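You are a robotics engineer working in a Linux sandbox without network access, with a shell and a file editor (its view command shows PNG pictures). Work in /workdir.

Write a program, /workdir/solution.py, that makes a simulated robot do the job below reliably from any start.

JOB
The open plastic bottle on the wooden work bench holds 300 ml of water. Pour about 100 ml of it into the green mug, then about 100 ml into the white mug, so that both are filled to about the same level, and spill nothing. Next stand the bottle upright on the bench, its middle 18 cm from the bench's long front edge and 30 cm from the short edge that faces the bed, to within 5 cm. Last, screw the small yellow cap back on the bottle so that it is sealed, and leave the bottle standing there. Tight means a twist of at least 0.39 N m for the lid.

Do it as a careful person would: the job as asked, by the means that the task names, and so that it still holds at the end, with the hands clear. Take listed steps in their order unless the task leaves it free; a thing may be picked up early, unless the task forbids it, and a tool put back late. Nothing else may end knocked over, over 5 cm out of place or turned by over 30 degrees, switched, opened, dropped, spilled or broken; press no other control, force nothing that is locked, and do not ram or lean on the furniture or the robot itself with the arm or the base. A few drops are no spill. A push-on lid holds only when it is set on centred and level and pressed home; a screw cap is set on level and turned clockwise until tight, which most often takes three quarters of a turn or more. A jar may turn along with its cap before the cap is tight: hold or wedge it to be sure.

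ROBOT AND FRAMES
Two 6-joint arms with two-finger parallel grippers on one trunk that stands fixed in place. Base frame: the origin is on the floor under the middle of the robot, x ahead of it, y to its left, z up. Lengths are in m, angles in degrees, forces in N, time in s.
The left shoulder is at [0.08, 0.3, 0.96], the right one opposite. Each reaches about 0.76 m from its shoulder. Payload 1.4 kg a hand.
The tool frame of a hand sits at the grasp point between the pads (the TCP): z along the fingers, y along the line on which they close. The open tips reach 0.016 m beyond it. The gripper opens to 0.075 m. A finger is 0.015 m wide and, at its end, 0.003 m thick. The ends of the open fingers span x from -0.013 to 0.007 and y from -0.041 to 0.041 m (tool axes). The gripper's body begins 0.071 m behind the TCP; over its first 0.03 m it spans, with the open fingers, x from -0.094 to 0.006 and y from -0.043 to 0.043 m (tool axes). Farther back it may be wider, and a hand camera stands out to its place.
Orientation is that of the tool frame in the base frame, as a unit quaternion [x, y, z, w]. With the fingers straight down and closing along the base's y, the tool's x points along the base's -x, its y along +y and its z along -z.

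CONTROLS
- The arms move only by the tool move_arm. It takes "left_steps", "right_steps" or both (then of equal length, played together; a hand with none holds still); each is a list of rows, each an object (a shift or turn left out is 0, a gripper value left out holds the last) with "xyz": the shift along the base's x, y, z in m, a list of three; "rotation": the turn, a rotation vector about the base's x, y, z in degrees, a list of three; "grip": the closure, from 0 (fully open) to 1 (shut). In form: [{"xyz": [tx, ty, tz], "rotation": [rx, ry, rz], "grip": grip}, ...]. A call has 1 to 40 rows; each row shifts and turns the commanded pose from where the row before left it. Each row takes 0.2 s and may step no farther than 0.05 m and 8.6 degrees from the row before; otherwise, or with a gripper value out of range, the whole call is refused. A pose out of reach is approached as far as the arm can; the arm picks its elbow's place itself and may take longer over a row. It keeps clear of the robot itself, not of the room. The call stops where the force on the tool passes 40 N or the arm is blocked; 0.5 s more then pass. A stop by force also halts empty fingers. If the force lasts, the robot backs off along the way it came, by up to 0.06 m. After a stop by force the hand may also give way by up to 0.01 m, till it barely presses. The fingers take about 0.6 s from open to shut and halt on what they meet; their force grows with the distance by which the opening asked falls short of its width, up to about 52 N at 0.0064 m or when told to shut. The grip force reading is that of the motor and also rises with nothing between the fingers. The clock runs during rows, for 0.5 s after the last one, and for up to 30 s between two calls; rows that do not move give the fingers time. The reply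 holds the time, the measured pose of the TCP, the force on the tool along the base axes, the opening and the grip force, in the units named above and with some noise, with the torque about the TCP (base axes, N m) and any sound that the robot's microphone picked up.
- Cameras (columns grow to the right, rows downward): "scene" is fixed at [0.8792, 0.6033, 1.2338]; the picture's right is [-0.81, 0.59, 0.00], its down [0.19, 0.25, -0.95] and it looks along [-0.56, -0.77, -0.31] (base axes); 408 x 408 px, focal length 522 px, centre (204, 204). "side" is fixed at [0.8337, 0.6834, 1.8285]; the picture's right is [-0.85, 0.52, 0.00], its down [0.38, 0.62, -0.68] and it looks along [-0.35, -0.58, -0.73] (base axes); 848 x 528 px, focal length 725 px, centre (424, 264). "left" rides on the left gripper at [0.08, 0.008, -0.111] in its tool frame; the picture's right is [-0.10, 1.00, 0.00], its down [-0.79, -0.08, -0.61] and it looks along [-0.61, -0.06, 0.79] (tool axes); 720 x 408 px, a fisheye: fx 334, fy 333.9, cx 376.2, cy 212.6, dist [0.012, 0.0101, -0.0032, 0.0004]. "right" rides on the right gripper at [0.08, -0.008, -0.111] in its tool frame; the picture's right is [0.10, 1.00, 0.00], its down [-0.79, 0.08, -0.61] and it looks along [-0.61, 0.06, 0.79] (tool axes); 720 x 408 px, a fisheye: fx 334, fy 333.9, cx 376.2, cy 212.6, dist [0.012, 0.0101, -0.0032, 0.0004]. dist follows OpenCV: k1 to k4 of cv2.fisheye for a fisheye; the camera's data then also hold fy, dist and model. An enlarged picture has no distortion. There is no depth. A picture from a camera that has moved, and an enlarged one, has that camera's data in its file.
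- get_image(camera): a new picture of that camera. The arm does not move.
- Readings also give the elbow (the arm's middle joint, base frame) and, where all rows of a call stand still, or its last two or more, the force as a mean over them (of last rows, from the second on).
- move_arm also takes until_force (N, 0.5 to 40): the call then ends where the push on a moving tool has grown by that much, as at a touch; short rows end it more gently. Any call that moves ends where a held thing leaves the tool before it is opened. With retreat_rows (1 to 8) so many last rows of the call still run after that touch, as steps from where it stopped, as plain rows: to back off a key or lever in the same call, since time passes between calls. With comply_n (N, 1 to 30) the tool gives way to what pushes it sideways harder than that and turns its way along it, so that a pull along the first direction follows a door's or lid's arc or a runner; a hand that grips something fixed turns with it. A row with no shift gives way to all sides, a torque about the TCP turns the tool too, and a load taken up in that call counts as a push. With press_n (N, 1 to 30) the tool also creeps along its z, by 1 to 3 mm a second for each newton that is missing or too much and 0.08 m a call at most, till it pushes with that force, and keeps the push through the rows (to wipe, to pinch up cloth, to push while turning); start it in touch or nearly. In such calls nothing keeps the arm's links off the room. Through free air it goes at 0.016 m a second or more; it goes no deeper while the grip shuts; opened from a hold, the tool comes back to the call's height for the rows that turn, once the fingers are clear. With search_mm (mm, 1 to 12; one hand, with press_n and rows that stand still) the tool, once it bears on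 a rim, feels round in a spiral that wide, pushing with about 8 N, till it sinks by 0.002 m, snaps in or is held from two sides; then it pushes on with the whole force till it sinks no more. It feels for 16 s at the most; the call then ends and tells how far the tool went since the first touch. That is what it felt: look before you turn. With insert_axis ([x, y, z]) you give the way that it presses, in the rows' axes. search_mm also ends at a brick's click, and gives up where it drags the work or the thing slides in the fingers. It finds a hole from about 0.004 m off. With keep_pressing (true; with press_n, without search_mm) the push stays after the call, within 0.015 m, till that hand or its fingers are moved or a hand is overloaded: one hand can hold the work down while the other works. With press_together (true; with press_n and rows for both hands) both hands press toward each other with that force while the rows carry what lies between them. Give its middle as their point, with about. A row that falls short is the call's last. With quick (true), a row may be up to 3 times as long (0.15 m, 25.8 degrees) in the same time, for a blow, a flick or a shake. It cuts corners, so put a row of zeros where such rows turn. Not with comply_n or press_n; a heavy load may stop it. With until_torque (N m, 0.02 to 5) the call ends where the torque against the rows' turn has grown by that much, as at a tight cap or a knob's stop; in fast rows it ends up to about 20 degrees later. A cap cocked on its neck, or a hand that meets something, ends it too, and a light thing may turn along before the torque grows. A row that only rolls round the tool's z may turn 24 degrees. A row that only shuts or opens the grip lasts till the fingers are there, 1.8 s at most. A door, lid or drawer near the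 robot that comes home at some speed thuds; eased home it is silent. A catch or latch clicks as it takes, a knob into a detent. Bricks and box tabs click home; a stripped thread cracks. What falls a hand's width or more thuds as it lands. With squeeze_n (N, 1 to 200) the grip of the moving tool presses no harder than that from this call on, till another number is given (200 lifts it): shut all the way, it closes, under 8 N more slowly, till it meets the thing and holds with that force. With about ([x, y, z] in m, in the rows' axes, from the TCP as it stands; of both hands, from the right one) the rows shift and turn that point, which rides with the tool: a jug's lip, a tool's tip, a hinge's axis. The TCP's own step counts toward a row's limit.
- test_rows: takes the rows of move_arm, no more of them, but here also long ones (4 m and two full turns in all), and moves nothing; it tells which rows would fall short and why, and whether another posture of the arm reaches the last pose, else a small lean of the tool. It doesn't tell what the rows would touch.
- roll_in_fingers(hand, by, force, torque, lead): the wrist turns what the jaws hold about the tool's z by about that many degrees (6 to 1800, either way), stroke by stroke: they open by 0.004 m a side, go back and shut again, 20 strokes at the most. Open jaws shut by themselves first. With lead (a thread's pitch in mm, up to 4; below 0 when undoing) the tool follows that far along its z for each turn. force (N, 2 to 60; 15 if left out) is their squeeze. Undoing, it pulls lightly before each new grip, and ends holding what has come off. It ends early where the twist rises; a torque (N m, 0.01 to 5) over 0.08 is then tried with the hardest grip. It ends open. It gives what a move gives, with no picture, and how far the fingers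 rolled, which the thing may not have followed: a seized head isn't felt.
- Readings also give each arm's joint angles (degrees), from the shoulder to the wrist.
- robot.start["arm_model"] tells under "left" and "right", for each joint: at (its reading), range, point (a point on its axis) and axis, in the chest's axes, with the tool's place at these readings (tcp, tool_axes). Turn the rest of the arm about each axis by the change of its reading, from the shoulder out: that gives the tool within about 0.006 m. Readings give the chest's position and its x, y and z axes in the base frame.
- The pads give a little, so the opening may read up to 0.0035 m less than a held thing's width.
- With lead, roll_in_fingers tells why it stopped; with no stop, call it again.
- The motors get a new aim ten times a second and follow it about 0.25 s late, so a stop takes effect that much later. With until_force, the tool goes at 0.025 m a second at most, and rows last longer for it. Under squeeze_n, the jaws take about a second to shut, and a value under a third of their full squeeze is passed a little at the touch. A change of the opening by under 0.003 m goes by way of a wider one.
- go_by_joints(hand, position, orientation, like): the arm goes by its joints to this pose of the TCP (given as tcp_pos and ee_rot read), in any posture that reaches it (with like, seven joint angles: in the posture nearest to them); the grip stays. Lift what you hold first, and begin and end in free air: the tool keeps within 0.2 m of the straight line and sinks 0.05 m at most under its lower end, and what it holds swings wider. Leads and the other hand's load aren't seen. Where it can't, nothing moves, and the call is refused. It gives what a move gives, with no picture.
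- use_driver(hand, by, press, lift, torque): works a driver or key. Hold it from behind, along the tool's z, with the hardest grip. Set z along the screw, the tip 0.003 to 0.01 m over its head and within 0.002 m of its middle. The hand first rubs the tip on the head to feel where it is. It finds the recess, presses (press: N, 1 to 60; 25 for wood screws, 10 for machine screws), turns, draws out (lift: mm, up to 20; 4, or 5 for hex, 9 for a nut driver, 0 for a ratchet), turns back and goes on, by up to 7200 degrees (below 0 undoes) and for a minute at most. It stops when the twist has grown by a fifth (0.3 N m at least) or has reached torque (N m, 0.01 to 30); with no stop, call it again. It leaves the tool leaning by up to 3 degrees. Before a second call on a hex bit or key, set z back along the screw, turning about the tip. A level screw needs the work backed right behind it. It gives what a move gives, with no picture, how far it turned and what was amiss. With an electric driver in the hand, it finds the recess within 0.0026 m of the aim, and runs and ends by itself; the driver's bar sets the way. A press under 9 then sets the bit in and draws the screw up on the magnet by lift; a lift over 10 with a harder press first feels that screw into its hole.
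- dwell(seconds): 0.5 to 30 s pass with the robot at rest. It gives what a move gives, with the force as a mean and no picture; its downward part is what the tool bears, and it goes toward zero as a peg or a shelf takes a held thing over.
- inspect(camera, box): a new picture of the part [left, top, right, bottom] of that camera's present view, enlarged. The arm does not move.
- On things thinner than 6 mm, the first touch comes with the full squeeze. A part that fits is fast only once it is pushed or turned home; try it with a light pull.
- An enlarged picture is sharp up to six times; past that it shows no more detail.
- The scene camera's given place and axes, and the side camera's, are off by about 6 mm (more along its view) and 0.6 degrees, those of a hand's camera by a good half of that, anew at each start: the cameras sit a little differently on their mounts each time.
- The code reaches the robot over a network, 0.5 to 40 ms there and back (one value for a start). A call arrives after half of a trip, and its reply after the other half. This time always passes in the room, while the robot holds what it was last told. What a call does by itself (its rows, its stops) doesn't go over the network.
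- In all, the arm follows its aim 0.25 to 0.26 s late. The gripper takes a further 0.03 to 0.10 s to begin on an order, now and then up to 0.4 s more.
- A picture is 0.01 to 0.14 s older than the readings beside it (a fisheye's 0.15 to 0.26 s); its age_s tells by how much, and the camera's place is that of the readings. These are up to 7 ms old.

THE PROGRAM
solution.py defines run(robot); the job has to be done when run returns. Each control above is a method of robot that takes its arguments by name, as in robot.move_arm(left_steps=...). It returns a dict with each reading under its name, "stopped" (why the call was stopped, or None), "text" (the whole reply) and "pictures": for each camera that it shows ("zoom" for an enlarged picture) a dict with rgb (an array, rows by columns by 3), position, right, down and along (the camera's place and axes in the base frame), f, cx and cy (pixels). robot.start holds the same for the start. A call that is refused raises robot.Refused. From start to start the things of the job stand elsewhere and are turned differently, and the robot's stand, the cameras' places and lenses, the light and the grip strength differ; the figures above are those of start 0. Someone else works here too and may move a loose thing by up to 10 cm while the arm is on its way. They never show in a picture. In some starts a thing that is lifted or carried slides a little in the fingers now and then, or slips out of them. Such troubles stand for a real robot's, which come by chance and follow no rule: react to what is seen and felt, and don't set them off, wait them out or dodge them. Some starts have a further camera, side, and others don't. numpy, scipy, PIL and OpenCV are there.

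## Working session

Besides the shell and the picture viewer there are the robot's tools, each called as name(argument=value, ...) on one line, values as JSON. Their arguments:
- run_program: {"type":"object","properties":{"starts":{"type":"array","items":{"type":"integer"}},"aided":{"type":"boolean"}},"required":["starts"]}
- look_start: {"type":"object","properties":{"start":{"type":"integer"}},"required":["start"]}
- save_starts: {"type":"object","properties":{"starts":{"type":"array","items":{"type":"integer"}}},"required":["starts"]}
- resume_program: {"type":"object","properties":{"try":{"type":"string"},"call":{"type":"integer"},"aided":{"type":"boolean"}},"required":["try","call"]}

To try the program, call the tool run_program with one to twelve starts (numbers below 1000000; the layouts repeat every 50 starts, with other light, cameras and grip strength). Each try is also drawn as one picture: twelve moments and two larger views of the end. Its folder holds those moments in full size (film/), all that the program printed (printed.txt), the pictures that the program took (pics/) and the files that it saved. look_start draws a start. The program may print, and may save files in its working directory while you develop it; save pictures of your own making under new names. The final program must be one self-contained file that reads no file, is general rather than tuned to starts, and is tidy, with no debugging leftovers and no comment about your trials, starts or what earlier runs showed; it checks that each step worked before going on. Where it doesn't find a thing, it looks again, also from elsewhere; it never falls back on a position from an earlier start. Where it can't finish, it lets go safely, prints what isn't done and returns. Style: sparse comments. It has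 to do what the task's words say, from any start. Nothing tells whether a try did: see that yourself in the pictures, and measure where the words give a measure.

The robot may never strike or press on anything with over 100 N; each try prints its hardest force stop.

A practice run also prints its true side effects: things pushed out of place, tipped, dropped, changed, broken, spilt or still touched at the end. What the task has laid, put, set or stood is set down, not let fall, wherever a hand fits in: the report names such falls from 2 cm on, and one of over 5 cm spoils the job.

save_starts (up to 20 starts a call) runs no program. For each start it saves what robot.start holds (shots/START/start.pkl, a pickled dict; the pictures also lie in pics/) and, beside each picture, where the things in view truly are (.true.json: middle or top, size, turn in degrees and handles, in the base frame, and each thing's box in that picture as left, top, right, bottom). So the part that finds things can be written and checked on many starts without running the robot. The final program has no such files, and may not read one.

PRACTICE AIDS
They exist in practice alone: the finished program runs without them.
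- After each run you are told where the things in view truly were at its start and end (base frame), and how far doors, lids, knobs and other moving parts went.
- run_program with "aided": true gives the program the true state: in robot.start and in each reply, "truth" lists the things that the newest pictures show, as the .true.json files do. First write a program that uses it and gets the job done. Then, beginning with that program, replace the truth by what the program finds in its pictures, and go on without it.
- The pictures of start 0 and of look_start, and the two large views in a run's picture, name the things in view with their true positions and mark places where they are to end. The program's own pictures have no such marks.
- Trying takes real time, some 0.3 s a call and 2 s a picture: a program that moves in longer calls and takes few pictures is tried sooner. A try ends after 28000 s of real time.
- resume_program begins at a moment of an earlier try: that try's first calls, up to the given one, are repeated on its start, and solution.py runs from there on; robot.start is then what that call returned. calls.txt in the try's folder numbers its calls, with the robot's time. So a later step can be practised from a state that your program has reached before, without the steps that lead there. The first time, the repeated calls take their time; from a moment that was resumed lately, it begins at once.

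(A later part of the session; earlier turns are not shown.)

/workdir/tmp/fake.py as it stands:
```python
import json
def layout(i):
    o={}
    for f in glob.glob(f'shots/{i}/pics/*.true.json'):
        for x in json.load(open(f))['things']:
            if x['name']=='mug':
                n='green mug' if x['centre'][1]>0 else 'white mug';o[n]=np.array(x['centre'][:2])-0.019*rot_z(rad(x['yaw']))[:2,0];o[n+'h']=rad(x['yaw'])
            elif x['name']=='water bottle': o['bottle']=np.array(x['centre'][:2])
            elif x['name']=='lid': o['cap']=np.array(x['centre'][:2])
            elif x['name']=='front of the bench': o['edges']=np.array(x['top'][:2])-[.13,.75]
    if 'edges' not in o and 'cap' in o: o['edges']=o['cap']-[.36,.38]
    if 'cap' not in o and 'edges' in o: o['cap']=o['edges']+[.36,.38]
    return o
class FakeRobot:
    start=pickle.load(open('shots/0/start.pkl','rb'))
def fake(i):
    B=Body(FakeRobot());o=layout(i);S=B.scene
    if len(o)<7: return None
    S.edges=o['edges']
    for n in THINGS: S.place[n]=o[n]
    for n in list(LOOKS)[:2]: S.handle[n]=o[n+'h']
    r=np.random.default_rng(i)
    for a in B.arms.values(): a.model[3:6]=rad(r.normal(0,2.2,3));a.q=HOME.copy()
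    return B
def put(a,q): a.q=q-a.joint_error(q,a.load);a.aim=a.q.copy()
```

View /workdir/tmp/m.png

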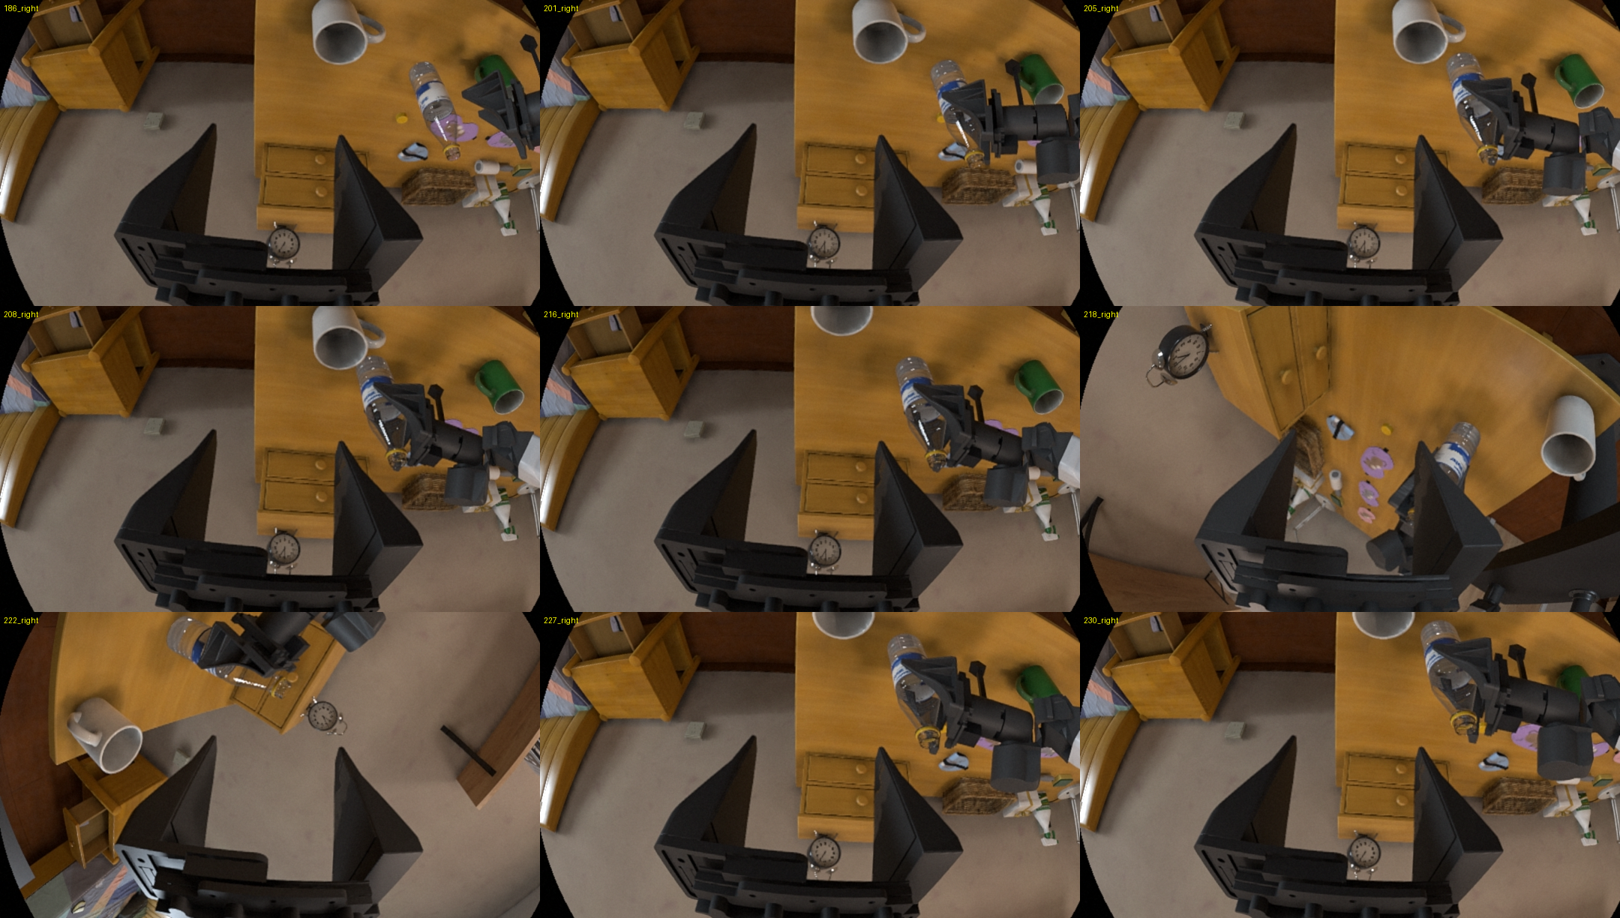

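View /workdir/tmp/m3.png

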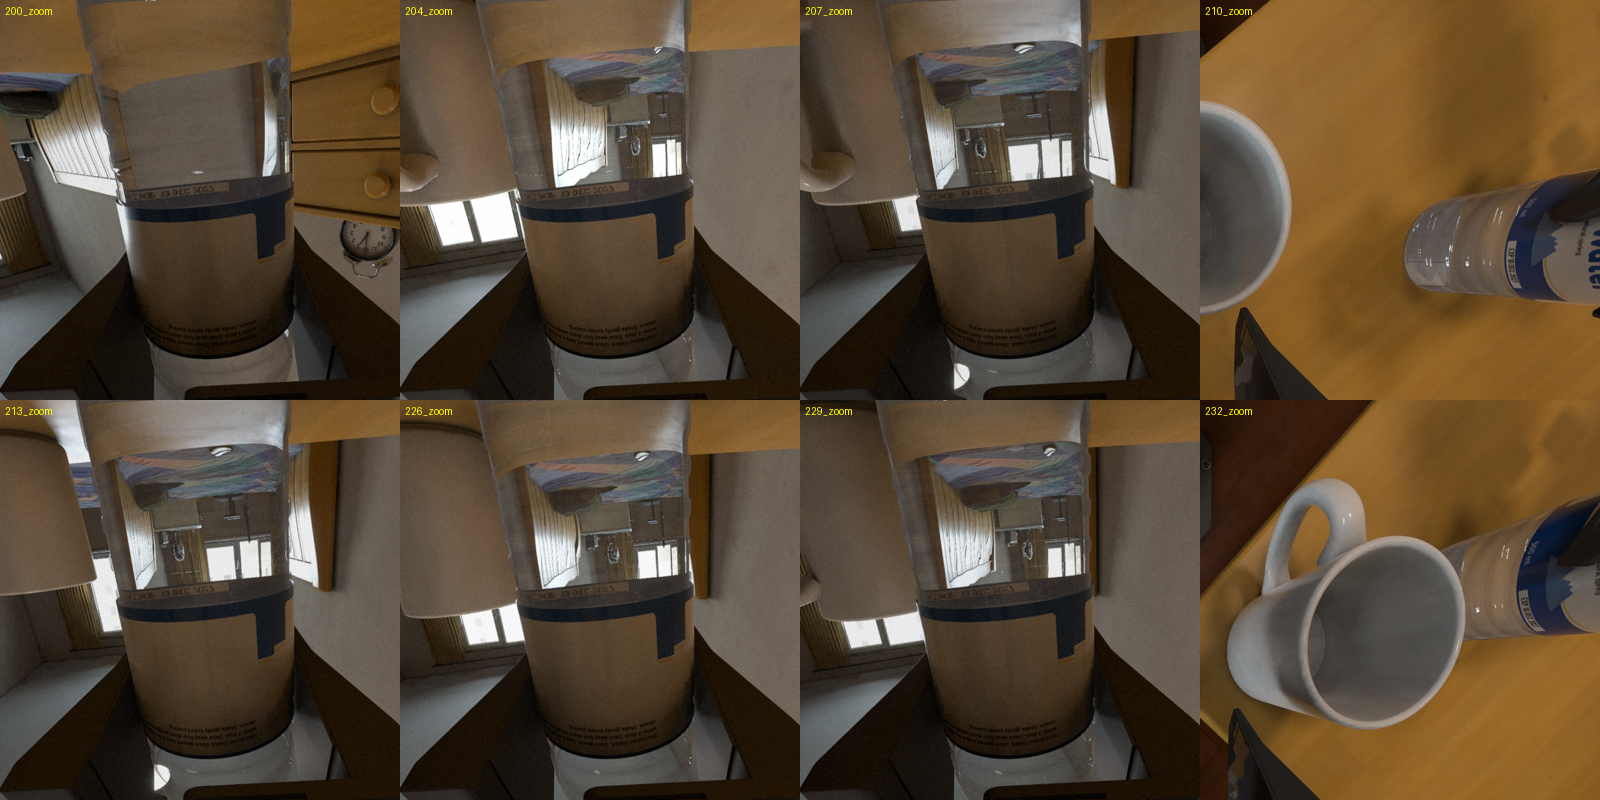

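```bash
cd /workdir; cmp solution.py tmp/solution_036.py && echo same; cat > solution.py <<'E'
def run(robot):
    s = robot.start
    print({k: s[k] for k in s if 'joint' in k or 'tcp' in k or 'force' in k or k == 'time'})
    for cam in ('scene', 'side'):
        try:
            r = robot.get_image(camera=cam)
            print([t for t in r['truth'] if 'mug' in str(t)] if isinstance(r['truth'], list) else r['truth'])
        except Exception as e:
            print(e)
E
```

```text
same
```

resume_program(try="038_start352996", call=186, aided=true)

```text
start 352996: the program ran to its end; ended at 194 s after 2 calls; force stops 0; side effects: mug was pushed out of place; water bottle is still touched; picture: runs/039_start352996/film.png
truly, at the start (base frame, m): water bottle middle [0.524, 0.07, 0.866], turned 63.0 degrees; mug middle [0.416, 0.151, 0.807], turned -83.0 degrees; mug middle [0.395, -0.198, 0.807], turned 103.0 degrees; front of the bench top [0.41, 0.4, 0.76], turned -90.0 degrees; purple sleep mask middle [0.651, 0.23, 0.763], its own corners [[0.619, 0.305, 0.763], [0.591, 0.174, 0.763], [0.678, 0.158, 0.763], [0.705, 0.285, 0.763]], 91% lying open; purple sleep mask middle [0.646, 0.5, 0.763], its own corners [[0.59, 0.56, 0.763], [0.609, 0.428, 0.763], [0.696, 0.441, 0.763], [0.678, 0.57, 0.763]], 91% lying open; lid middle [0.64, 0.03, 0.766], turned -90.0 degrees; blue sleep mask middle [0.798, 0.167, 0.768], its own corners [[0.847, 0.169, 0.763], [0.847, 0.169, 0.768], [0.762, 0.19, 0.768], [0.762, 0.191, 0.763]], 46% lying open
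truly, at the end (base frame, m): water bottle middle [0.471, -0.126, 0.891], turned -38.0 degrees; mug middle [0.416, 0.151, 0.807], turned -83.0 degrees; mug middle [0.328, -0.27, 0.807], turned 150.0 degrees; front of the bench top [0.41, 0.4, 0.76], turned -90.0 degrees; lid middle [0.64, 0.03, 0.766], turned -90.0 degrees; purple sleep mask middle [0.651, 0.23, 0.763], its own corners [[0.619, 0.305, 0.763], [0.591, 0.174, 0.763], [0.678, 0.158, 0.763], [0.705, 0.285, 0.763]], 91% lying open
truly, parts that move: upper mask drawer slides from 0 (shut) to 170 (open) mm: 0 at the start, 0 to 0 on the way, 0 at the end; lower mask drawer slides from 0 (shut) to 170 (open) mm: 0 at the start, 0 to 0 on the way, 0 at the end
{'time': 193.7, 'left_tcp_pos': [0.4925, -0.1423, 0.8602], 'left_ft_force': [-4.4, 3.0, -1.1], 'left_grasp_force': 35.7, 'left_joint angles': [35.9, 52.8, 0.0, 82.7, -19.5, 46.0, -19.6], 'right_tcp_pos': [0.3637, -0.3163, 0.8431], 'right_ft_force': [-1.7, 0.1, 0.4], 'right_grasp_force': 0.0, 'right_joint angles': [-14.7, 40.0, 0.0, 91.4, 67.9, 73.3, 18.4], "right joints allow a turn about the tool's z of": [100.0, -140.0]}
[{'name': 'mug', 'centre': [0.416, 0.151, 0.807], 'size': [0.116, 0.078, 0.095], 'yaw': -83.0, 'tilt': 0, 'foot_top_z': [0.76, 0.855], 'handles': [[0.423, 0.098, 0.815]]}, {'name': 'mug', 'centre': [0.328, -0.27, 0.807], 'size': [0.116, 0.078, 0.095], 'yaw': 150.0, 'tilt': 0, 'foot_top_z': [0.76, 0.855], 'handles': [[0.281, -0.243, 0.815]]}]
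[{'name': 'mug', 'centre': [0.416, 0.151, 0.807], 'size': [0.116, 0.078, 0.095], 'yaw': -83.0, 'tilt': 0, 'foot_top_z': [0.76, 0.855], 'handles': [[0.423, 0.098, 0.815]]}, {'name': 'mug', 'centre': [0.328, -0.27, 0.807], 'size': [0.116, 0.078, 0.095], 'yaw': 150.0, 'tilt': 0, 'foot_top_z': [0.76, 0.855], 'handles': [[0.281, -0.243, 0.815]]}]
```

```bash
cd /workdir; cp solution.py tmp/probe.py; cp tmp/solution_036.py solution.py; ls -t runs | head -3
```

```text
039_start352996
038_start124320
038_start46592
```

```bash
cd /workdir; cat src/ways.py; sed -n 280,300p src/task.py
```

```text
GRIP_HEIGHT = 0.092
MOUTH_RADIUS = 0.012
# Balls (height, radius) that cover the bottle.
BOTTLE_BALLS = np.array([(27, 37), (60, 35), (93, 35), (122, 34), (145, 27), (165, 21), (182, 16), (198, 17)]) / 1000
# Ways of an open hand onto and off the bottle, each as places (back, up) from the grip outward.
WAYS_ON = [[(0.045, 0), (0.085, 0.02)], [(0.035, 0.035), (0.085, 0.05)]]
WAYS_OFF = [*WAYS_ON, [(0.03, 0.05), (0.07, 0.08)], [(0.03, 0.16)], [(0, 0.16)]]
POUR_TILTS = np.radians([90, 70, 80, 55, 0, 20, 40, 95])


def moved(T, shift):
    return pose(T[:3, :3], T[:3, 3] + shift)


def yaw_of(T):
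    return math.atan2(-T[0, 1], T[1, 1])


def dip_of(T):
    return -math.asin(T[2, 2])


def turned(T, yaw):
    return T @ pose(rot_z(yaw), 0 * UP)


def bottle_hold(dip, height):
    """The bottle's pose in the tool frame of a hand that grips it from the side."""
    return inverse(pose(heading(0, dip), [0.024 - 0.055 * dip, 0, height]))


CARRYING = [bottle_hold(0.28, GRIP_HEIGHT), bottle_hold(0.4, GRIP_HEIGHT)]
STEADYING = [bottle_hold(0.4, 0.072), *CARRYING]


def cap_grip(foot, yaw, dip):
    """Tool pose with the fingers' lowest corners beside the cap, just above its lower edge."""
    R = heading(yaw, dip)
    return pose(R, foot + rot_z(yaw) @ [0.001, 0, 0.002] - R @ FINGER_CORNER)


def backed_off(T, distance, height=0.0):
    return moved(T, rot_z(yaw_of(T)) @ [-distance, 0, height])


def squared_up(hold):
    """A held thing's pose in the tool frame, turned about its own axis so that x follows the fingers."""
    z = hold[:3, 2]
    y = unit(np.cross(z, UP))
    return pose(np.c_[np.cross(y, z), y, z], hold[:3, 3])


def standable(hold):
    """The hold itself or, if the hand would then meet the bench, one that stands the bottle a little aslant."""
    balls = hand_balls(0.075)
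    holds = [squared_up(hold) @ pose(rot_y(-lean), 0 * UP) for lean in np.linspace(0, 0.25, 11)]
    return next((T for T in holds if (apply(inverse(T), balls[:, :3])[:, 2] > balls[:, 3]).all()), holds[-1])


def bottle_balls(hold):
    return np.c_[apply(hold, BOTTLE_BALLS[:, :1] * UP), BOTTLE_BALLS[:, 1]]


def best_first(options):
    return [choice for _, choice in sorted(options, key=lambda option: -option[0])]


def first(choices, complaint):
    if not len(choices):
        raise Trouble(complaint)
    return choices[0]


class PourWay:
    """How the bottle tips toward a mug, its lip just over the rim: which way, and with the hand on which side."""

    def __init__(self, mug, azimuth, spin):
        self.mug, self.azimuth, self.spin = mug, azimuth, spin

    def bottle(self, tilt):
        lip, waist = np.array([MOUTH_RADIUS, 0, BOTTLE_HEIGHT]), GRIP_HEIGHT * UP
        x = -0.012 - (rot_y(max(tilt, math.radians(55))) @ (lip - waist) + rot_y(tilt) @ waist)[0]
        height = MUG_HEIGHT + 0.016 + 0.04 * max(math.cos(tilt), 0)
        z = max(height - (rot_y(tilt) @ lip)[2], 0.02 + BOTTLE_RADIUS * math.sin(tilt))
        return turned(standing(self.mug), self.azimuth) @ pose(rot_y(tilt) @ rot_z(self.spin), [x, 0, z])


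class Planner:
    """Chooses grips, ways and viewpoints that are in reach and clear."""

    def __init__(self, body):
        self.body, self.scene = body, body.scene

    def room(self, arm, poses, ignore, opening, least, other_joints=None):
        """Joint reserve and gap along some poses, or None where one of them is out of reach or blocked."""
        path, reserve, gap = [], math.pi, 1.0
        ignore = [*ignore, "other arm"] if other_joints is None else ignore
        for T in poses:
            path.append(arm.joints_for(T))
            reserve = min(reserve, self.body.reserve(arm, path[-1]))
            if reserve < JOINT_RESERVE + 0.03:
                return None
        for joints in path:
            gap = min(gap, self.body.clearance(arm, joints, ignore, opening, other_joints))
            if gap < least:
                return None
        return reserve, gap

    def bottle_grips(self, arm, xy, holds):
        options = []
        for turn in np.radians(np.arange(-90, 91, 10)):
            for rank, hold in enumerate(holds):
                T = turned(standing(xy), arm.bearing(xy) + turn) @ inverse(hold)
                ways = [[T, raised(T, 0.03)] + [backed_off(T, *place) for place in way] for way in WAYS_ON]
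                rooms = [self.room(arm, poses, ["bottle", "load"], 0.075, 0.006) for poses in ways]
                merits = [min(reserve, 0.25) + 10 * min(gap, 0.03) for reserve, gap in filter(None, rooms)]
                if merits:
                    options.append((max(merits) - 0.05 * abs(turn) - 0.1 * rank, T))
        return best_first(options)

    def way_off(self, arm, grip, ways):
        """The lowest of some ways off the bottle that leaves room to spare, and its path."""
        options = []
        for rank, way in enumerate(ways):
            path = self.body.trace(arm, straight(grip, *[backed_off(grip, *place) for place in way]))
            if path:
                gap = min(self.body.clearance(arm, joints, ["bottle", "bench"]) for joints in path)
                options.append((min(gap, 0.02) - 0.003 * rank, (way, path)))
        return first(best_first(options), f"the {arm.side} hand has no way to or from the bottle")

    def cap_grips(self, arm, other_joints=None):
        foot, options = standing(self.scene.place["cap"])[:3, 3], []
        for dip in np.radians(np.arange(36, 52, 2)):
            for turn in np.radians(np.arange(-60, 61, 4)):
                T = cap_grip(foot, arm.bearing(foot) + turn, dip)
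                room = self.room(arm, [T, backed_off(T, 0.01, 0.05)], ["cap", "bench"], 0.055, 0.005, other_joints)
                if room:
                    merit = min(room[0], 0.25) + 15 * min(room[1], 0.025) - abs(dip - 0.72) - 0.05 * abs(turn)
                    options.append((merit, T))
        return best_first(options)

    def cap_pulls(self):
        """Ways to draw the cap nearer with a flat hand's fingertip on it: arm, first and last pose, the best first."""
        top, options = apply(standing(self.scene.place["cap"]), (CAP_HEIGHT + 0.002) * UP), []
        for arm in self.body.arms.values():
            pull = rot_z(arm.bearing(top)) @ [-0.045, 0, 0]
            for turn, dip, roll in np.radians(box_corners(range(-40, 41, 5), (27, 33, 39), (-90, 90))):
                R = heading(arm.bearing(top) + turn, dip) @ rot_z(roll)
                T = pose(R, top - R @ [0.002, 0, 0.015])
                room = self.room(arm, [T, raised(T, 0.04), moved(T, pull)], ["cap", "bench"], 0.0, 0.005)
                if room:
                    merit = min(room[0], 0.25) + 15 * min(room[1], 0.025) + 0.1 * dip
                    options.append((merit, (arm, T, moved(T, pull))))
        return best_first(options)

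    def stroke(self, arm, xy, dip, holder_joints):
        """The widest range of yaws, highest first, over which a hand can turn a cap on the bottle."""
        foot = apply(standing(xy), (BOTTLE_HEIGHT - 0.01) * UP)
        yaws = arm.bearing(foot) + np.radians(np.arange(80, -81, -5))
        free = []
        for yaw in yaws:
            path = [arm.joints_for(raised(cap_grip(foot, yaw, dip), height)) for height in (0.0, 0.05)]
            free.append(min(self.body.reserve(arm, q) for q in path) > 0.2 and
                        self.body.clearance(arm, path[0], ["bottle", "cap", "load"], 0.05, holder_joints) > 0.002)
        runs, count = ndimage.label(free)
        return yaws[runs == 1 + np.bincount(runs)[1:].argmax()] if count else yaws[:0]

    def holding_grips(self, arm, xy, dip):
        """Tool poses round the standing bottle that leave the other hand a stroke at the cap, each with its yaws."""
        for T in self.bottle_grips(arm, xy, STEADYING):
            yaws = self.stroke(self.body.other(arm), xy, dip, arm.joints_for(T))
            if len(yaws) > 4:
                yield T, yaws

    def capping(self, xy):
        """Ways to close the bottle at xy, the best first: the cap's arm, its grips, and the other's on the bottle."""
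        options = []
        for arm in self.body.arms.values():
            holder, grips = self.body.other(arm), self.cap_grips(arm)
            for rank, (T, yaws) in enumerate(self.holding_grips(holder, xy, dip_of(grips[0])) if grips else []):
                free = self.cap_grips(arm, holder.joints_for(T))
                if free:
                    options.append((min(len(yaws), 13) + 0.3 * min(len(free), 20) - 0.2 * rank, (arm, free, T)))
                    if len(yaws) >= 13:
                        break
        return best_first(options)

    def over_bench(self, xy):
        return (rot_z(-self.scene.yaw)[:2, :2] @ xy - self.scene.edges).min() > 0.04

    def is_free(self, xy):
        front, end = rot_z(-self.scene.yaw)[:2, :2] @ xy - self.scene.edges
        axis = apply(standing(xy), [0.01 * UP, 0.06 * UP])
        gaps = [gap.min() for name, gap in self.body.gaps_to_things(axis).items() if name != "bottle"]
        return self.over_bench(xy) and front < (0.27 if end > 0.44 else 0.39) and min(gaps) > BOTTLE_RADIUS + 0.012

    def can_rest(self, xy, holds):
        """Whether a place is free and each of some arms can have its hold on the bottle there."""
        return self.is_free(xy) and all(len(self.bottle_grips(arm, xy, [hold])) > 2 for arm, hold in holds)

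    def final_place(self, holds):
        """The place at or next to the goal that leaves the most room for the cap, and the arms that reach it."""
        options, known = [], dict(self.scene.place)
        for shift in sorted(grid((-0.036, 0.037), (-0.036, 0.037), 0.012), key=np.linalg.norm):
            xy = self.scene.place["bottle"] = self.scene.goal + shift
            free = np.linalg.norm(shift) < 0.037 and self.is_free(xy)
            arms = [arm for arm, hold in holds if free and self.bottle_grips(arm, xy, [hold])]
            if arms:
                count = max([len(way[1]) for way in self.capping(xy)] + [0]) if "cap" in known else 8
                merit = 20 + min(count, 6) if count else 3 * min(len(self.cap_pulls()), 3)
                options.append((merit - 200 * np.linalg.norm(shift), (xy, arms)))
                if count >= 4:
                    break
        self.scene.place = known
        return first(best_first(options), "the bottle's place is blocked")

    def pour_ways(self, arm, name, hold):
        """Ways to pour into a mug, with merits that favour the bottle over the bench and on the mug's inner side."""
        options, held, mug = [], arm.held, self.scene.place[name]
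        arm.held = bottle_balls(hold)
        for azimuth in np.radians(np.arange(0, 360, 10)):
            for spin in np.radians([-90, -75, -60, -45, 45, 60, 75, 90]):
                way = PourWay(mug, azimuth, spin)
                room = self.room(arm, (way.bottle(t) @ inverse(hold) for t in POUR_TILTS), ["bottle"], 0.062, 0.007)
                if room:
                    xy = way.bottle(0)[:2, 3]
                    handy = 0.25 * self.over_bench(xy) + 0.07 * unit(xy - mug) @ unit(self.scene.goal - mug)
                    options.append((min(room[0], 0.25) + 20 * room[1] + handy, way))
        arm.held = held
        return options

    def pourings(self, arm, name, hold):
        """Ways to pour into a mug while the other arm looks into it: merit, then arm, way and the other's posture."""
        watcher, mug = self.body.other(arm), standing(self.scene.place[name])
        ways, options = self.pour_ways(arm, name, hold), []
        views = self.views(watcher, apply(mug, 0.08 * UP), (44, 75), (0.17, 0.5)) if ways else []
        walls = [wall[seen] for _, eye in views for wall, seen in [inner_wall(mug, eye, 0.024, 12)]]
        for merit, way in ways:
            busy = [arm.joints_for(way.bottle(tilt) @ inverse(hold)) for tilt in POUR_TILTS]
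            balls = np.r_[np.c_[arm_balls(arm, busy[0], 0.062, False)], bottle_balls(way.bottle(POUR_TILTS[0]))]
            counts = [in_sight(eye, wall, balls + [0, 0, 0, 0.004]).sum() for (_, eye), wall in zip(views, walls)]
            rated = [(0.06 * min(count, 9) + 0.3 * (0.5 - np.linalg.norm(eye - mug[:3, 3])), joints)
                     for count, (joints, eye) in zip(counts, views) if count >= 3]
            for worth, joints in sorted(rated, key=lambda view: -view[0]):
                if all(self.body.clearance(watcher, joints, ["bottle"], other_joints=q) > 0.02 for q in busy):
                    options.append((merit + worth, (arm, way, joints)))
                    break
        return options

    def carry(self, arm, goals):
        """A clear path to one of some poses that keeps the hand level, as low and direct as may be."""
        start = arm.tool
        options = [(lift, shift, rank) for lift in (0.0, 0.03, 0.06, 0.1, 0.14) for rank in range(len(goals))
                   for shift in grid((-0.15, 0.21), (-0.15, 0.16), 0.05)]
        options.sort(key=lambda option: 4 * option[0] + np.linalg.norm(option[1]) + 0.04 * option[2])
        for lift, shift, rank in options:
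            goal = goals[rank]
            level = max(min(start[2, 3], goal[2, 3]) + lift, start[2, 3], goal[2, 3])
            vias = [raised(T, level - T[2, 3]) for T in (start, moved(blend(start, goal, 2)[0], [*shift, 0]), goal)]
            path = self.body.trace(arm, straight(start, *vias, goal)) if self.over_bench(vias[1][:2, 3]) else None
            if path and self.body.is_clear(arm, path, 0.016):
                return path
        return None

    def views(self, arm, target, elevations, distances, count=5000):
        """Some postures in reach that show the target clear of the fingers, each with its camera's place."""
        found = []
        low = [math.radians(elevations[0]), distances[0], -2.2, -math.pi, -0.7, 0.1]
        high = [math.radians(elevations[1]), distances[1], 2.2, math.pi, 0.7, 0.38]
        for elevation, distance, turn, roll, aside, above in np.random.default_rng(0).uniform(low, high, (count, 6)):
            look = rot_z(arm.bearing(target) + turn) @ rot_y(elevation)
            eye = target - distance * look[:, 0]
            camera = look @ rot_x(roll) @ rot_z(aside) @ rot_y(-above) @ np.array([[0.0, 0, 1], [1, 0, 0], [0, 1, 0]])
            joints = arm.joints_for(pose(camera, eye) @ inverse(arm.mount))
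            if self.body.reserve(arm, joints) > 0.08:
                found.append((joints, eye))
        return found

    def fresh_view(self, arm, xy, earlier):
        """A clear posture that shows a place on the bench from a side that the earlier pictures do not."""
        target = apply(standing(xy), 0.05 * UP)
        balls = np.c_[arm_balls(self.body.other(arm), self.body.other(arm).joints)]
        options = [(min(np.linalg.norm(unit(eye - target) - unit(picture.eye - target)) for picture in earlier), joints)
                   for joints, eye in self.views(arm, target, (35, 65), (0.28, 0.48), 1500)
                   if self.body.clearance(arm, joints) > 0.03 and in_sight(eye, target, balls)
                   and arm_balls(arm, joints)[0][:, 2].min() > BENCH_Z + BOTTLE_HEIGHT + 0.035]
        return (best_first(options) + [HOME])[0]
        if self.carrier or self.off_goal() > AT_GOAL:
            xy, arms = self.planner.final_place([(arm, self.hold_for(arm)) for arm in self.arms])
            self.take_bottle(self.carrier if self.carrier in arms else arms[0])
            self.stand_bottle(self.way_down(xy))
        if self.off_goal() > AT_GOAL:
            raise Trouble("the bottle does not stand at its place")

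    def recover(self, trouble):
        if self.carrier and isinstance(trouble, Slipped):
            self.rescue_bottle()
        elif self.carrier:
            self.check_hold()
        self.closing.back_off()
        for arm in self.free_arms:
            if self.body.gaps_to_things(arm.tool[None, :3, 3]).get("bottle", 1) < 0.03:
                self.let_go(arm)
            self.body.set_grip(arm, 0.075)
        if self.free_arms:
            self.look_again(*[trouble.name] if isinstance(trouble, Missing) else [])

    def persist(self, step, *arguments):
```

```bash
cd /workdir; cat runs/038_start46592/printed.txt; cat runs/038_start643366/printed.txt; pgrep -af t32; grep -c . tmp/mc1.txt; grep -v " ok " tmp/mc1.txt | cut -c1-300
```

```text
Trouble: the white mug does not show where it was.
The green mug holds about 100 ml, going by its waterline.
The white mug holds about 98 ml, going by its waterline.
Trouble: the bottle has slipped in the fingers.
The cap is tight, at a twist of about 0.73 N m.
The bottle stands 0.9 cm from its place.
Trouble: the white mug does not show where it was.
The green mug holds about 97 ml, going by its waterline.
The white mug holds about 96 ml, going by its waterline.
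The cap is tight, at a twist of about 0.68 N m.
The bottle stands 0.4 cm from its place.
237
19 FAIL l92 P gap32 ['the left arm has no clear way.'] 14s
29 FAIL r92 <green mug g17> P P gap27 ['no pull.'] 15s
69 FAIL l92 P gap32 ['the left arm has no clear way.'] 14s
89 FAIL <white mug g6> l92 P P gap22 ["the bottle's place is blocked."] 6s
94 FAIL l92 P gap32 ['the left arm has no clear way.'] 20s
106 FAIL l92 P gap30 ['the left arm has no clear way.'] 12s
119 FAIL l92 P gap32 ['the left arm has no clear way.'] 14s
121 FAIL <green mug g34> l92 P gap32 ['the left arm has no clear way.'] 11s
156 FAIL l92 P gap30 ['the left arm has no clear way.'] 21s
158 FAIL r92 <green mug g34> l92 P gap32 ['the left arm has no clear way.'] 15s
169 FAIL l92 P gap32 ['the left arm has no clear way.'] 14s
170 FAIL <green mug g7> r92 P P gap14 ["the bottle's place is blocked."] 8s
204 FAIL r92 <green mug g35> l92 P gap30 ['the left arm has no clear way.'] 16s
206 FAIL <white mug g28> l92 P gap32 ['the left arm has no clear way.'] 11s
229 FAIL r92 P P r72 <green mug g10> gap27 ['no pull.'] 8s
236 FAIL <green mug g32> l92 P gap32 ['the left arm has no clear way.'] 15s
```

View /workdir/runs/038_start46592/film.png

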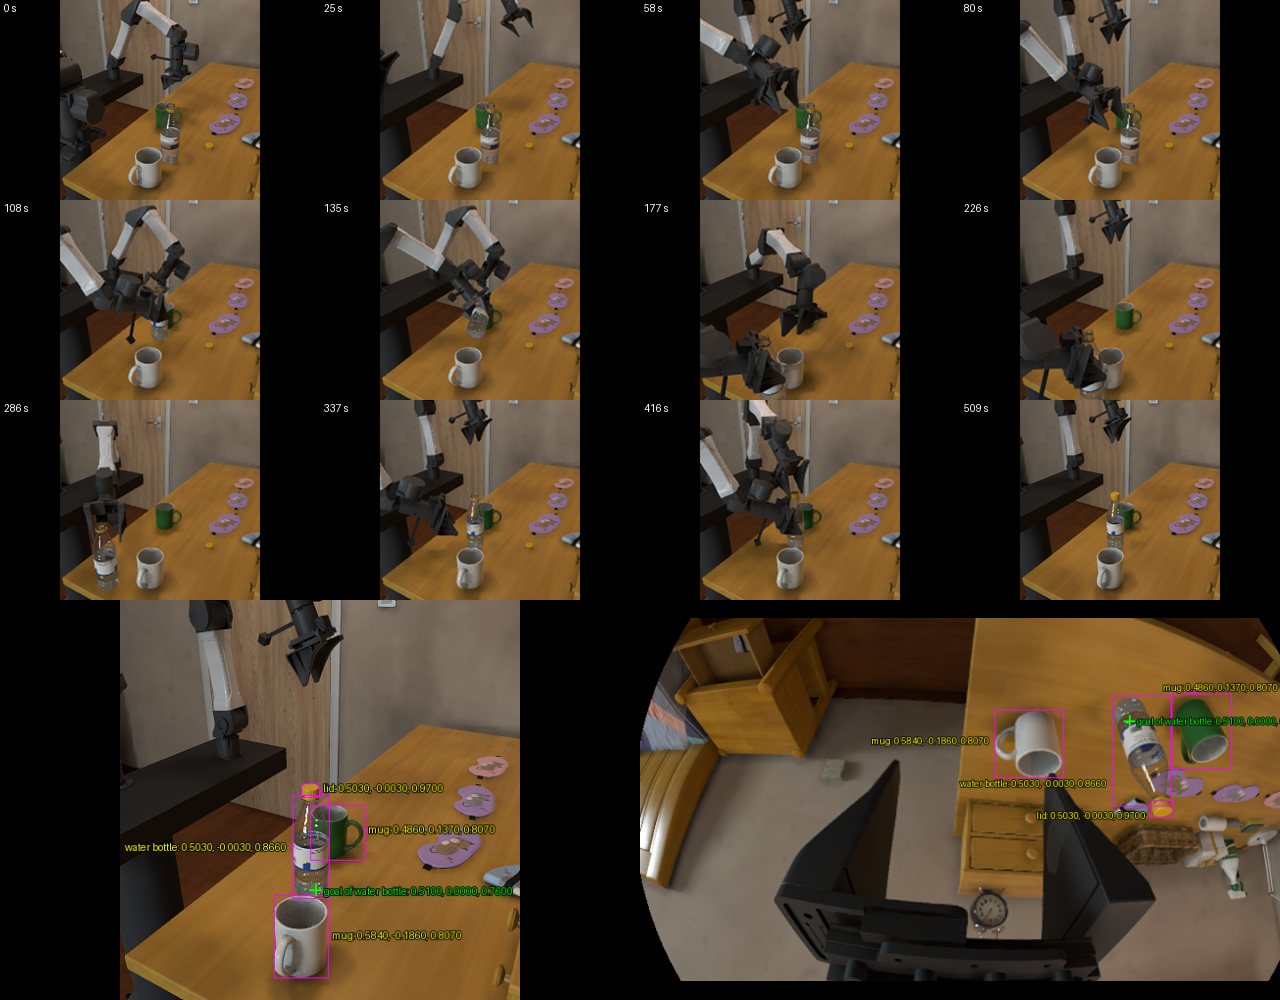

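```bash
cd /workdir; kill 13155; cat tmp/t32.py; cat tmp/sub.py; cat final.sh build.sh
```

```text
# Monte Carlo: whole plan with one thing moved at a random stage. args: first, step, last
exec(open('dev.py').read());exec(open('tmp/fake.py').read());say=lambda *a:0;truth=say
FakeRobot.log=[]
class SimJob(Job):
    def __init__(s,B,stage,mover):
        s.body=B;s.scene=B.scene;s.planner=Planner(B);s.arms=list(B.arms.values());s.poured=dict.fromkeys(MUGS,0.0);s.carrier=s.hold=None;s.closing=Closing(s);s.out=[];s.n=0;s.stage=stage;s.mover=mover
        B.move=s.move;B.set_grip=lambda a,o,**k:setattr(a,'opening',o);B.settle=lambda *a,**k:0;B.robot.checkpoint=say;s.least=1
    def move(s,a,P,speed=1):
        if P is None: raise Trouble('no way there')
        put(a,P[-1])
    def travel(s,a,P,speed=1):
        if P is None: raise Trouble('no clear way')
        s.n+=1
        if s.n==s.stage: put(a,P[len(P)//3]);s.mover(s);raise Missing('x')
        put(a,P[-1])
    def look_again(s,*n):
        for a in s.free_arms: s.body.go_home(a)
    def check_hold(s): pass
    def grip_bottle(s,a,grip):
        B=s.body;a.opening=0.075;way,path=s.planner.way_off(a,grip,WAYS_ON);s.travel(a,B.route(a,path[-1]));put(a,path[0])
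        s.least=min(s.least,*[B.clearance(a,q,['bottle']) for q in path]);a.opening=0.059;s.out.append(f"{a.side[0]}{1000*(grip[2,3]-BENCH_Z):.0f}")
    def put_down(s,upright=True):
        a=s.carrier;h=squared_up(s.hold);T=turned(standing(apply(a.tool@h,GRIP_HEIGHT*UP)),yaw_of(a.tool))@inverse(h);s.move(a,s.body.trace(a,[T]))
        s.scene.place['bottle']=(T@h)[:2,3];s.carrier,a.load,a.held=None,NO_LOAD,NOTHING;put(a,a.joints_for(T));s.let_go(a);s.look_again()
def pour_run(s,portion): s.job.poured[s.name]=100;s.job.out.append('P')
Pour.run=pour_run
def close(job):
    job.place_bottle();PL=job.planner;xy=job.scene.place['bottle']
    if not any(PL.cap_grips(a) for a in job.arms):
        a,T0,T1=first(PL.cap_pulls(),'no pull');job.scene.place['cap']=job.scene.place['cap']+0.8*(T1-T0)[:2,3];job.out.append('pull')
    a,g,T=first(PL.capping(xy),'no capping');job.closing.hold_bottle(job.body.other(a),T);job.travel(a,job.body.route(a,a.joints_for(backed_off(g[0],0.01,0.05))))
def case(seed):
    r=np.random.default_rng(seed);B=fake(seed%50);S=B.scene
    for a in B.arms.values(): a.model[3:6]=rad(r.normal(0,2.2,3));put(a,HOME)
    def mover(job):
        n=r.choice([x for x in KINDS if x in S.place])
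        for _ in range(100):
            xy=S.place[n]+r.uniform(.05,.1)*rot_z(r.uniform(0,7))[:2,0];mid=lambda m,p:p+0.019*rot_z(S.handle[m])[:2,0] if m in MUGS else p
            R={'bottle':.035,'cap':.02};c=mid(n,xy);rr=R.get(n,.06)
            if (c-S.edges).min()>rr and (c-S.edges)[0]<0.44-rr and all(np.linalg.norm(c-mid(m,p))>rr+R.get(m,.06) for m,p in S.place.items() if m!=n) and all((B.gap_to_thing(arm_balls(a,a.joints)[0],n,xy)-arm_balls(a,a.joints)[1]).min()>0.02 for a in job.arms): S.place[n]=xy;job.out.append(f'<{n} g{100*np.linalg.norm(xy-S.goal):.0f}>');return
    job=SimJob(B,r.choice([1,1,2,2,3,4,5,6]),mover);t=time.time();res='ok'
    import io,contextlib;f=io.StringIO()
    try:
        with contextlib.redirect_stdout(f):
            for st in [(job.fill,MUGS[0]),(job.fill,MUGS[1]),(job.place_bottle,),(close,job)]: job.persist(*st)
    except Trouble as e: res='FAIL'
    tr=[l[9:] for l in f.getvalue().split('\n') if l and 'the x' not in l]
    print(seed,res,' '.join(job.out[:12]),f'gap{1000*job.least:.0f}',sorted(set(tr)),f'{time.time()-t:.0f}s',flush=True);return job
KINDS=MUGS if len(sys.argv)<5 else ['bottle','cap']
if __name__=='__main__':
    for seed in range(int(sys.argv[1]),int(sys.argv[3]),int(sys.argv[2])): case(seed)
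def sub(p,*pairs):
    p='/workdir/src/'+p;s=open(p).read()
    for a,b in pairs:
        assert s.count(a)==1,(p,a,s.count(a))
        s=s.replace(a,b)
    open(p,'w').write(s)
def fn(p,name,new):
    import re
    p='/workdir/src/'+p;s=open(p).read()
    m=list(re.finditer(r'^( *)def %s\(.*?\n(?=\n+\\1?\\S|\\Z)'%name,s,re.S|re.M)) if 0 else None
    L=s.split('\n');i=[k for k,l in enumerate(L) if l.lstrip().startswith('def '+name+'(')];assert len(i)==1,(name,i);i=i[0]
    ind=len(L[i])-len(L[i].lstrip());j=i+1
    while j<len(L) and (not L[j].strip() or len(L[j])-len(L[j].lstrip())>ind): j+=1
    while not L[j-1].strip(): j-=1
    L[i:j]=new.strip('\n').split('\n') if new.strip() else []
    if not new.strip(): del L[i]
    open(p,'w').write('\n'.join(L))
#!/bin/bash
cd /workdir; cat src/kin.py src/arm.py src/pic.py src/find.py src/plan.py src/ways.py src/see.py src/task.py | grep -v '#DEV$' > ${1:-solution.py}; python3 -m py_compile ${1:-solution.py}
#!/bin/bash
cd /workdir; cat src/kin.py src/arm.py src/pic.py src/find.py src/plan.py src/ways.py $(ls src/see.py src/task.py 2>/dev/null) src/devlog.py "$@" > solution.py; python3 -m py_compile solution.py
```

```bash
cd /workdir; cat dev.py | head -20; sed -i "s/^def pour_run(s,portion): s.job.poured\[s.name\]=100;s.job.out.append('P')/def pour_run(s,portion):\n    c,r=arm_balls(s.watcher,s.watcher.joints);s.job.poured[s.name]=100;s.job.out.append(f'P{1000*((c[:,2]-r).min()-BENCH_Z-MUG_HEIGHT):.0f}');s.body.go_home(s.watcher)/" tmp/t32.py; (timeout 280 python3 tmp/t32.py 0 2 50 > tmp/mcA.txt 2>&1 &) ; timeout 280 python3 tmp/t32.py 1 2 50 > tmp/mcB.txt 2>&1; sleep 5; sort -n tmp/mcA.txt tmp/mcB.txt
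```

```text
import sys,glob,pickle,os,time
os.environ.setdefault('OPENBLAS_NUM_THREADS','1')
for f in ['kin','arm','pic','find','plan','ways','see','task']:
    if os.path.exists(f'/workdir/src/{f}.py'): exec(compile(open(f'/workdir/src/{f}.py').read(),f'/workdir/src/{f}.py','exec'))
from mont import mont
np.set_printoptions(precision=3,suppress=True,linewidth=170)
rad=np.radians;deg=np.degrees
def rgb(f): return cv2.cvtColor(cv2.imread(f),cv2.COLOR_BGR2RGB)
def bgr(p): return cv2.cvtColor(p.rgb.round().astype(np.uint8),cv2.COLOR_RGB2BGR)
def load(run,upto=None):
    L=pickle.load(open(run+'/log.pkl','rb'));s=L[0][2]
    files=sorted((f for f in glob.glob(run+'/pics/*.png') if '/000_' not in f),key=lambda f:int(os.path.basename(f).split('_')[0]))
    arms={a:Arm(a,s) for a in SIDES};P=[];n=0;truth={}
    for k,(name,kw,o) in enumerate(L):
        if 'left_tcp_pos' in o:
            for a in SIDES: arms[a].read(o)
        if len(P)<2:
          for x in o.get('truth',[]):
            key={'water bottle':'bottle','lid':'cap','front of the bench':'bench'}.get(x['name'])
            if x['name']=='mug': key='green' if x['centre'][1]>0 else 'white'
0 ok r92 P-7 <white mug g20> l92 P-26 r72 gap25 [] 12s
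1 ok r92 <white mug g23> P-7 l92 P26 r72 gap25 [] 11s
2 ok r92 P-6 P-9 l72 <green mug g18> l72 gap11 [] 13s
3 ok r92 P-6 <green mug g17> P197 r72 gap29 [] 7s
4 ok r92 P-7 P271 <white mug g23> r72 gap29 [] 8s
5 ok r92 P-2 <green mug g28> P14 r72 gap13 [] 9s
6 ok l92 P21 <white mug g24> r92 P197 r72 gap29 [] 6s
7 ok r92 P-7 P14 r72 <green mug g15> r72 gap28 [] 8s
8 ok r92 P-6 <green mug g31> P11 r72 gap22 [] 6s
9 ok r92 P-7 P92 r72 <white mug g20> r72 gap27 [] 5s
10 ok r92 <white mug g18> P-6 P11 r72 gap19 [] 7s
11 ok r92 P-7 <green mug g30> l92 P26 r72 gap11 [] 9s
12 ok l92 P120 P-9 r72 <white mug g20> r72 gap29 [] 9s
13 ok r92 P-6 <white mug g24> P170 r72 gap27 [] 11s
14 ok <white mug g24> r92 P-2 l92 P-26 r72 gap19 [] 10s
15 ok r92 P-6 P142 <green mug g10> r72 gap27 [] 15s
16 ok r92 <white mug g17> P-6 P-20 r72 gap29 [] 8s
17 ok r92 P-6 P114 <white mug g27> r72 gap29 [] 7s
18 ok l92 P12 <white mug g20> P-35 r72 gap21 [] 12s
19 ok l92 P120 r92 P52 <white mug g24> r72 gap29 [] 12s
20 ok <green mug g8> r92 P-2 P-20 r72 gap7 [] 12s
21 ok <green mug g29> l92 P180 r92 P16 pull r72 gap24 [] 10s
22 ok r92 <white mug g17> P-6 P143 r72 gap29 [] 8s
23 ok r92 <green mug g25> P-7 P251 r72 gap29 [] 10s
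24 ok r92 P-6 <white mug g17> P14 r72 gap29 [] 10s
25 ok l92 <white mug g14> P21 P2 r72 gap12 [] 8s
26 ok r92 P-6 l92 P26 <white mug g19> r72 gap26 [] 10s
27 ok r92 P-7 P197 <green mug g29> r72 gap29 [] 8s
28 ok l92 <white mug g15> P3 P26 r72 gap17 [] 8s
29 FAIL r92 <green mug g17> P21 P197 gap27 ['no pull.'] 14s
30 ok <green mug g15> r92 P-6 l92 P2 r72 gap14 [] 10s
31 ok <green mug g32> r92 P-7 P20 r72 gap18 [] 11s
32 ok r92 P-7 P-25 <white mug g20> r72 gap29 [] 10s
33 ok r92 P-7 l92 P26 <white mug g16> r72 gap29 [] 10s
34 ok <white mug g24> r92 P-7 l92 P-26 r72 gap17 [] 9s
35 ok l92 <green mug g28> P120 P2 r72 gap29 [] 7s
36 ok r92 P-7 P29 r72 <white mug g17> r72 gap18 [] 8s
37 ok r92 P-34 P206 r72 <white mug g19> r72 gap15 [] 9s
38 ok r92 P-6 P14 <green mug g30> r72 gap6 [] 11s
39 ok l92 P3 P26 l72 <green mug g26> l72 gap29 [] 11s
40 ok r92 P-6 P-20 <green mug g20> r72 gap29 [] 7s
41 ok r92 P-7 l92 P-26 <white mug g17> r72 gap27 [] 12s
42 ok r92 P-6 P142 <white mug g16> r72 gap29 [] 8s
43 ok r92 P-6 l92 <white mug g20> P-26 r72 gap19 [] 11s
44 ok <green mug g26> r92 P-7 P197 r72 gap29 [] 6s
45 ok r92 P-7 <white mug g15> P14 r72 gap21 [] 11s
46 ok r92 P-2 l92 <white mug g18> P2 r72 gap19 [] 11s
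47 ok l92 P140 P-26 <green mug g26> r72 gap29 [] 7s
48 ok l92 P223 <white mug g19> P-26 r72 gap24 [] 11s
49 ok r92 <white mug g24> P-7 P197 r72 gap29 [] 8s
```

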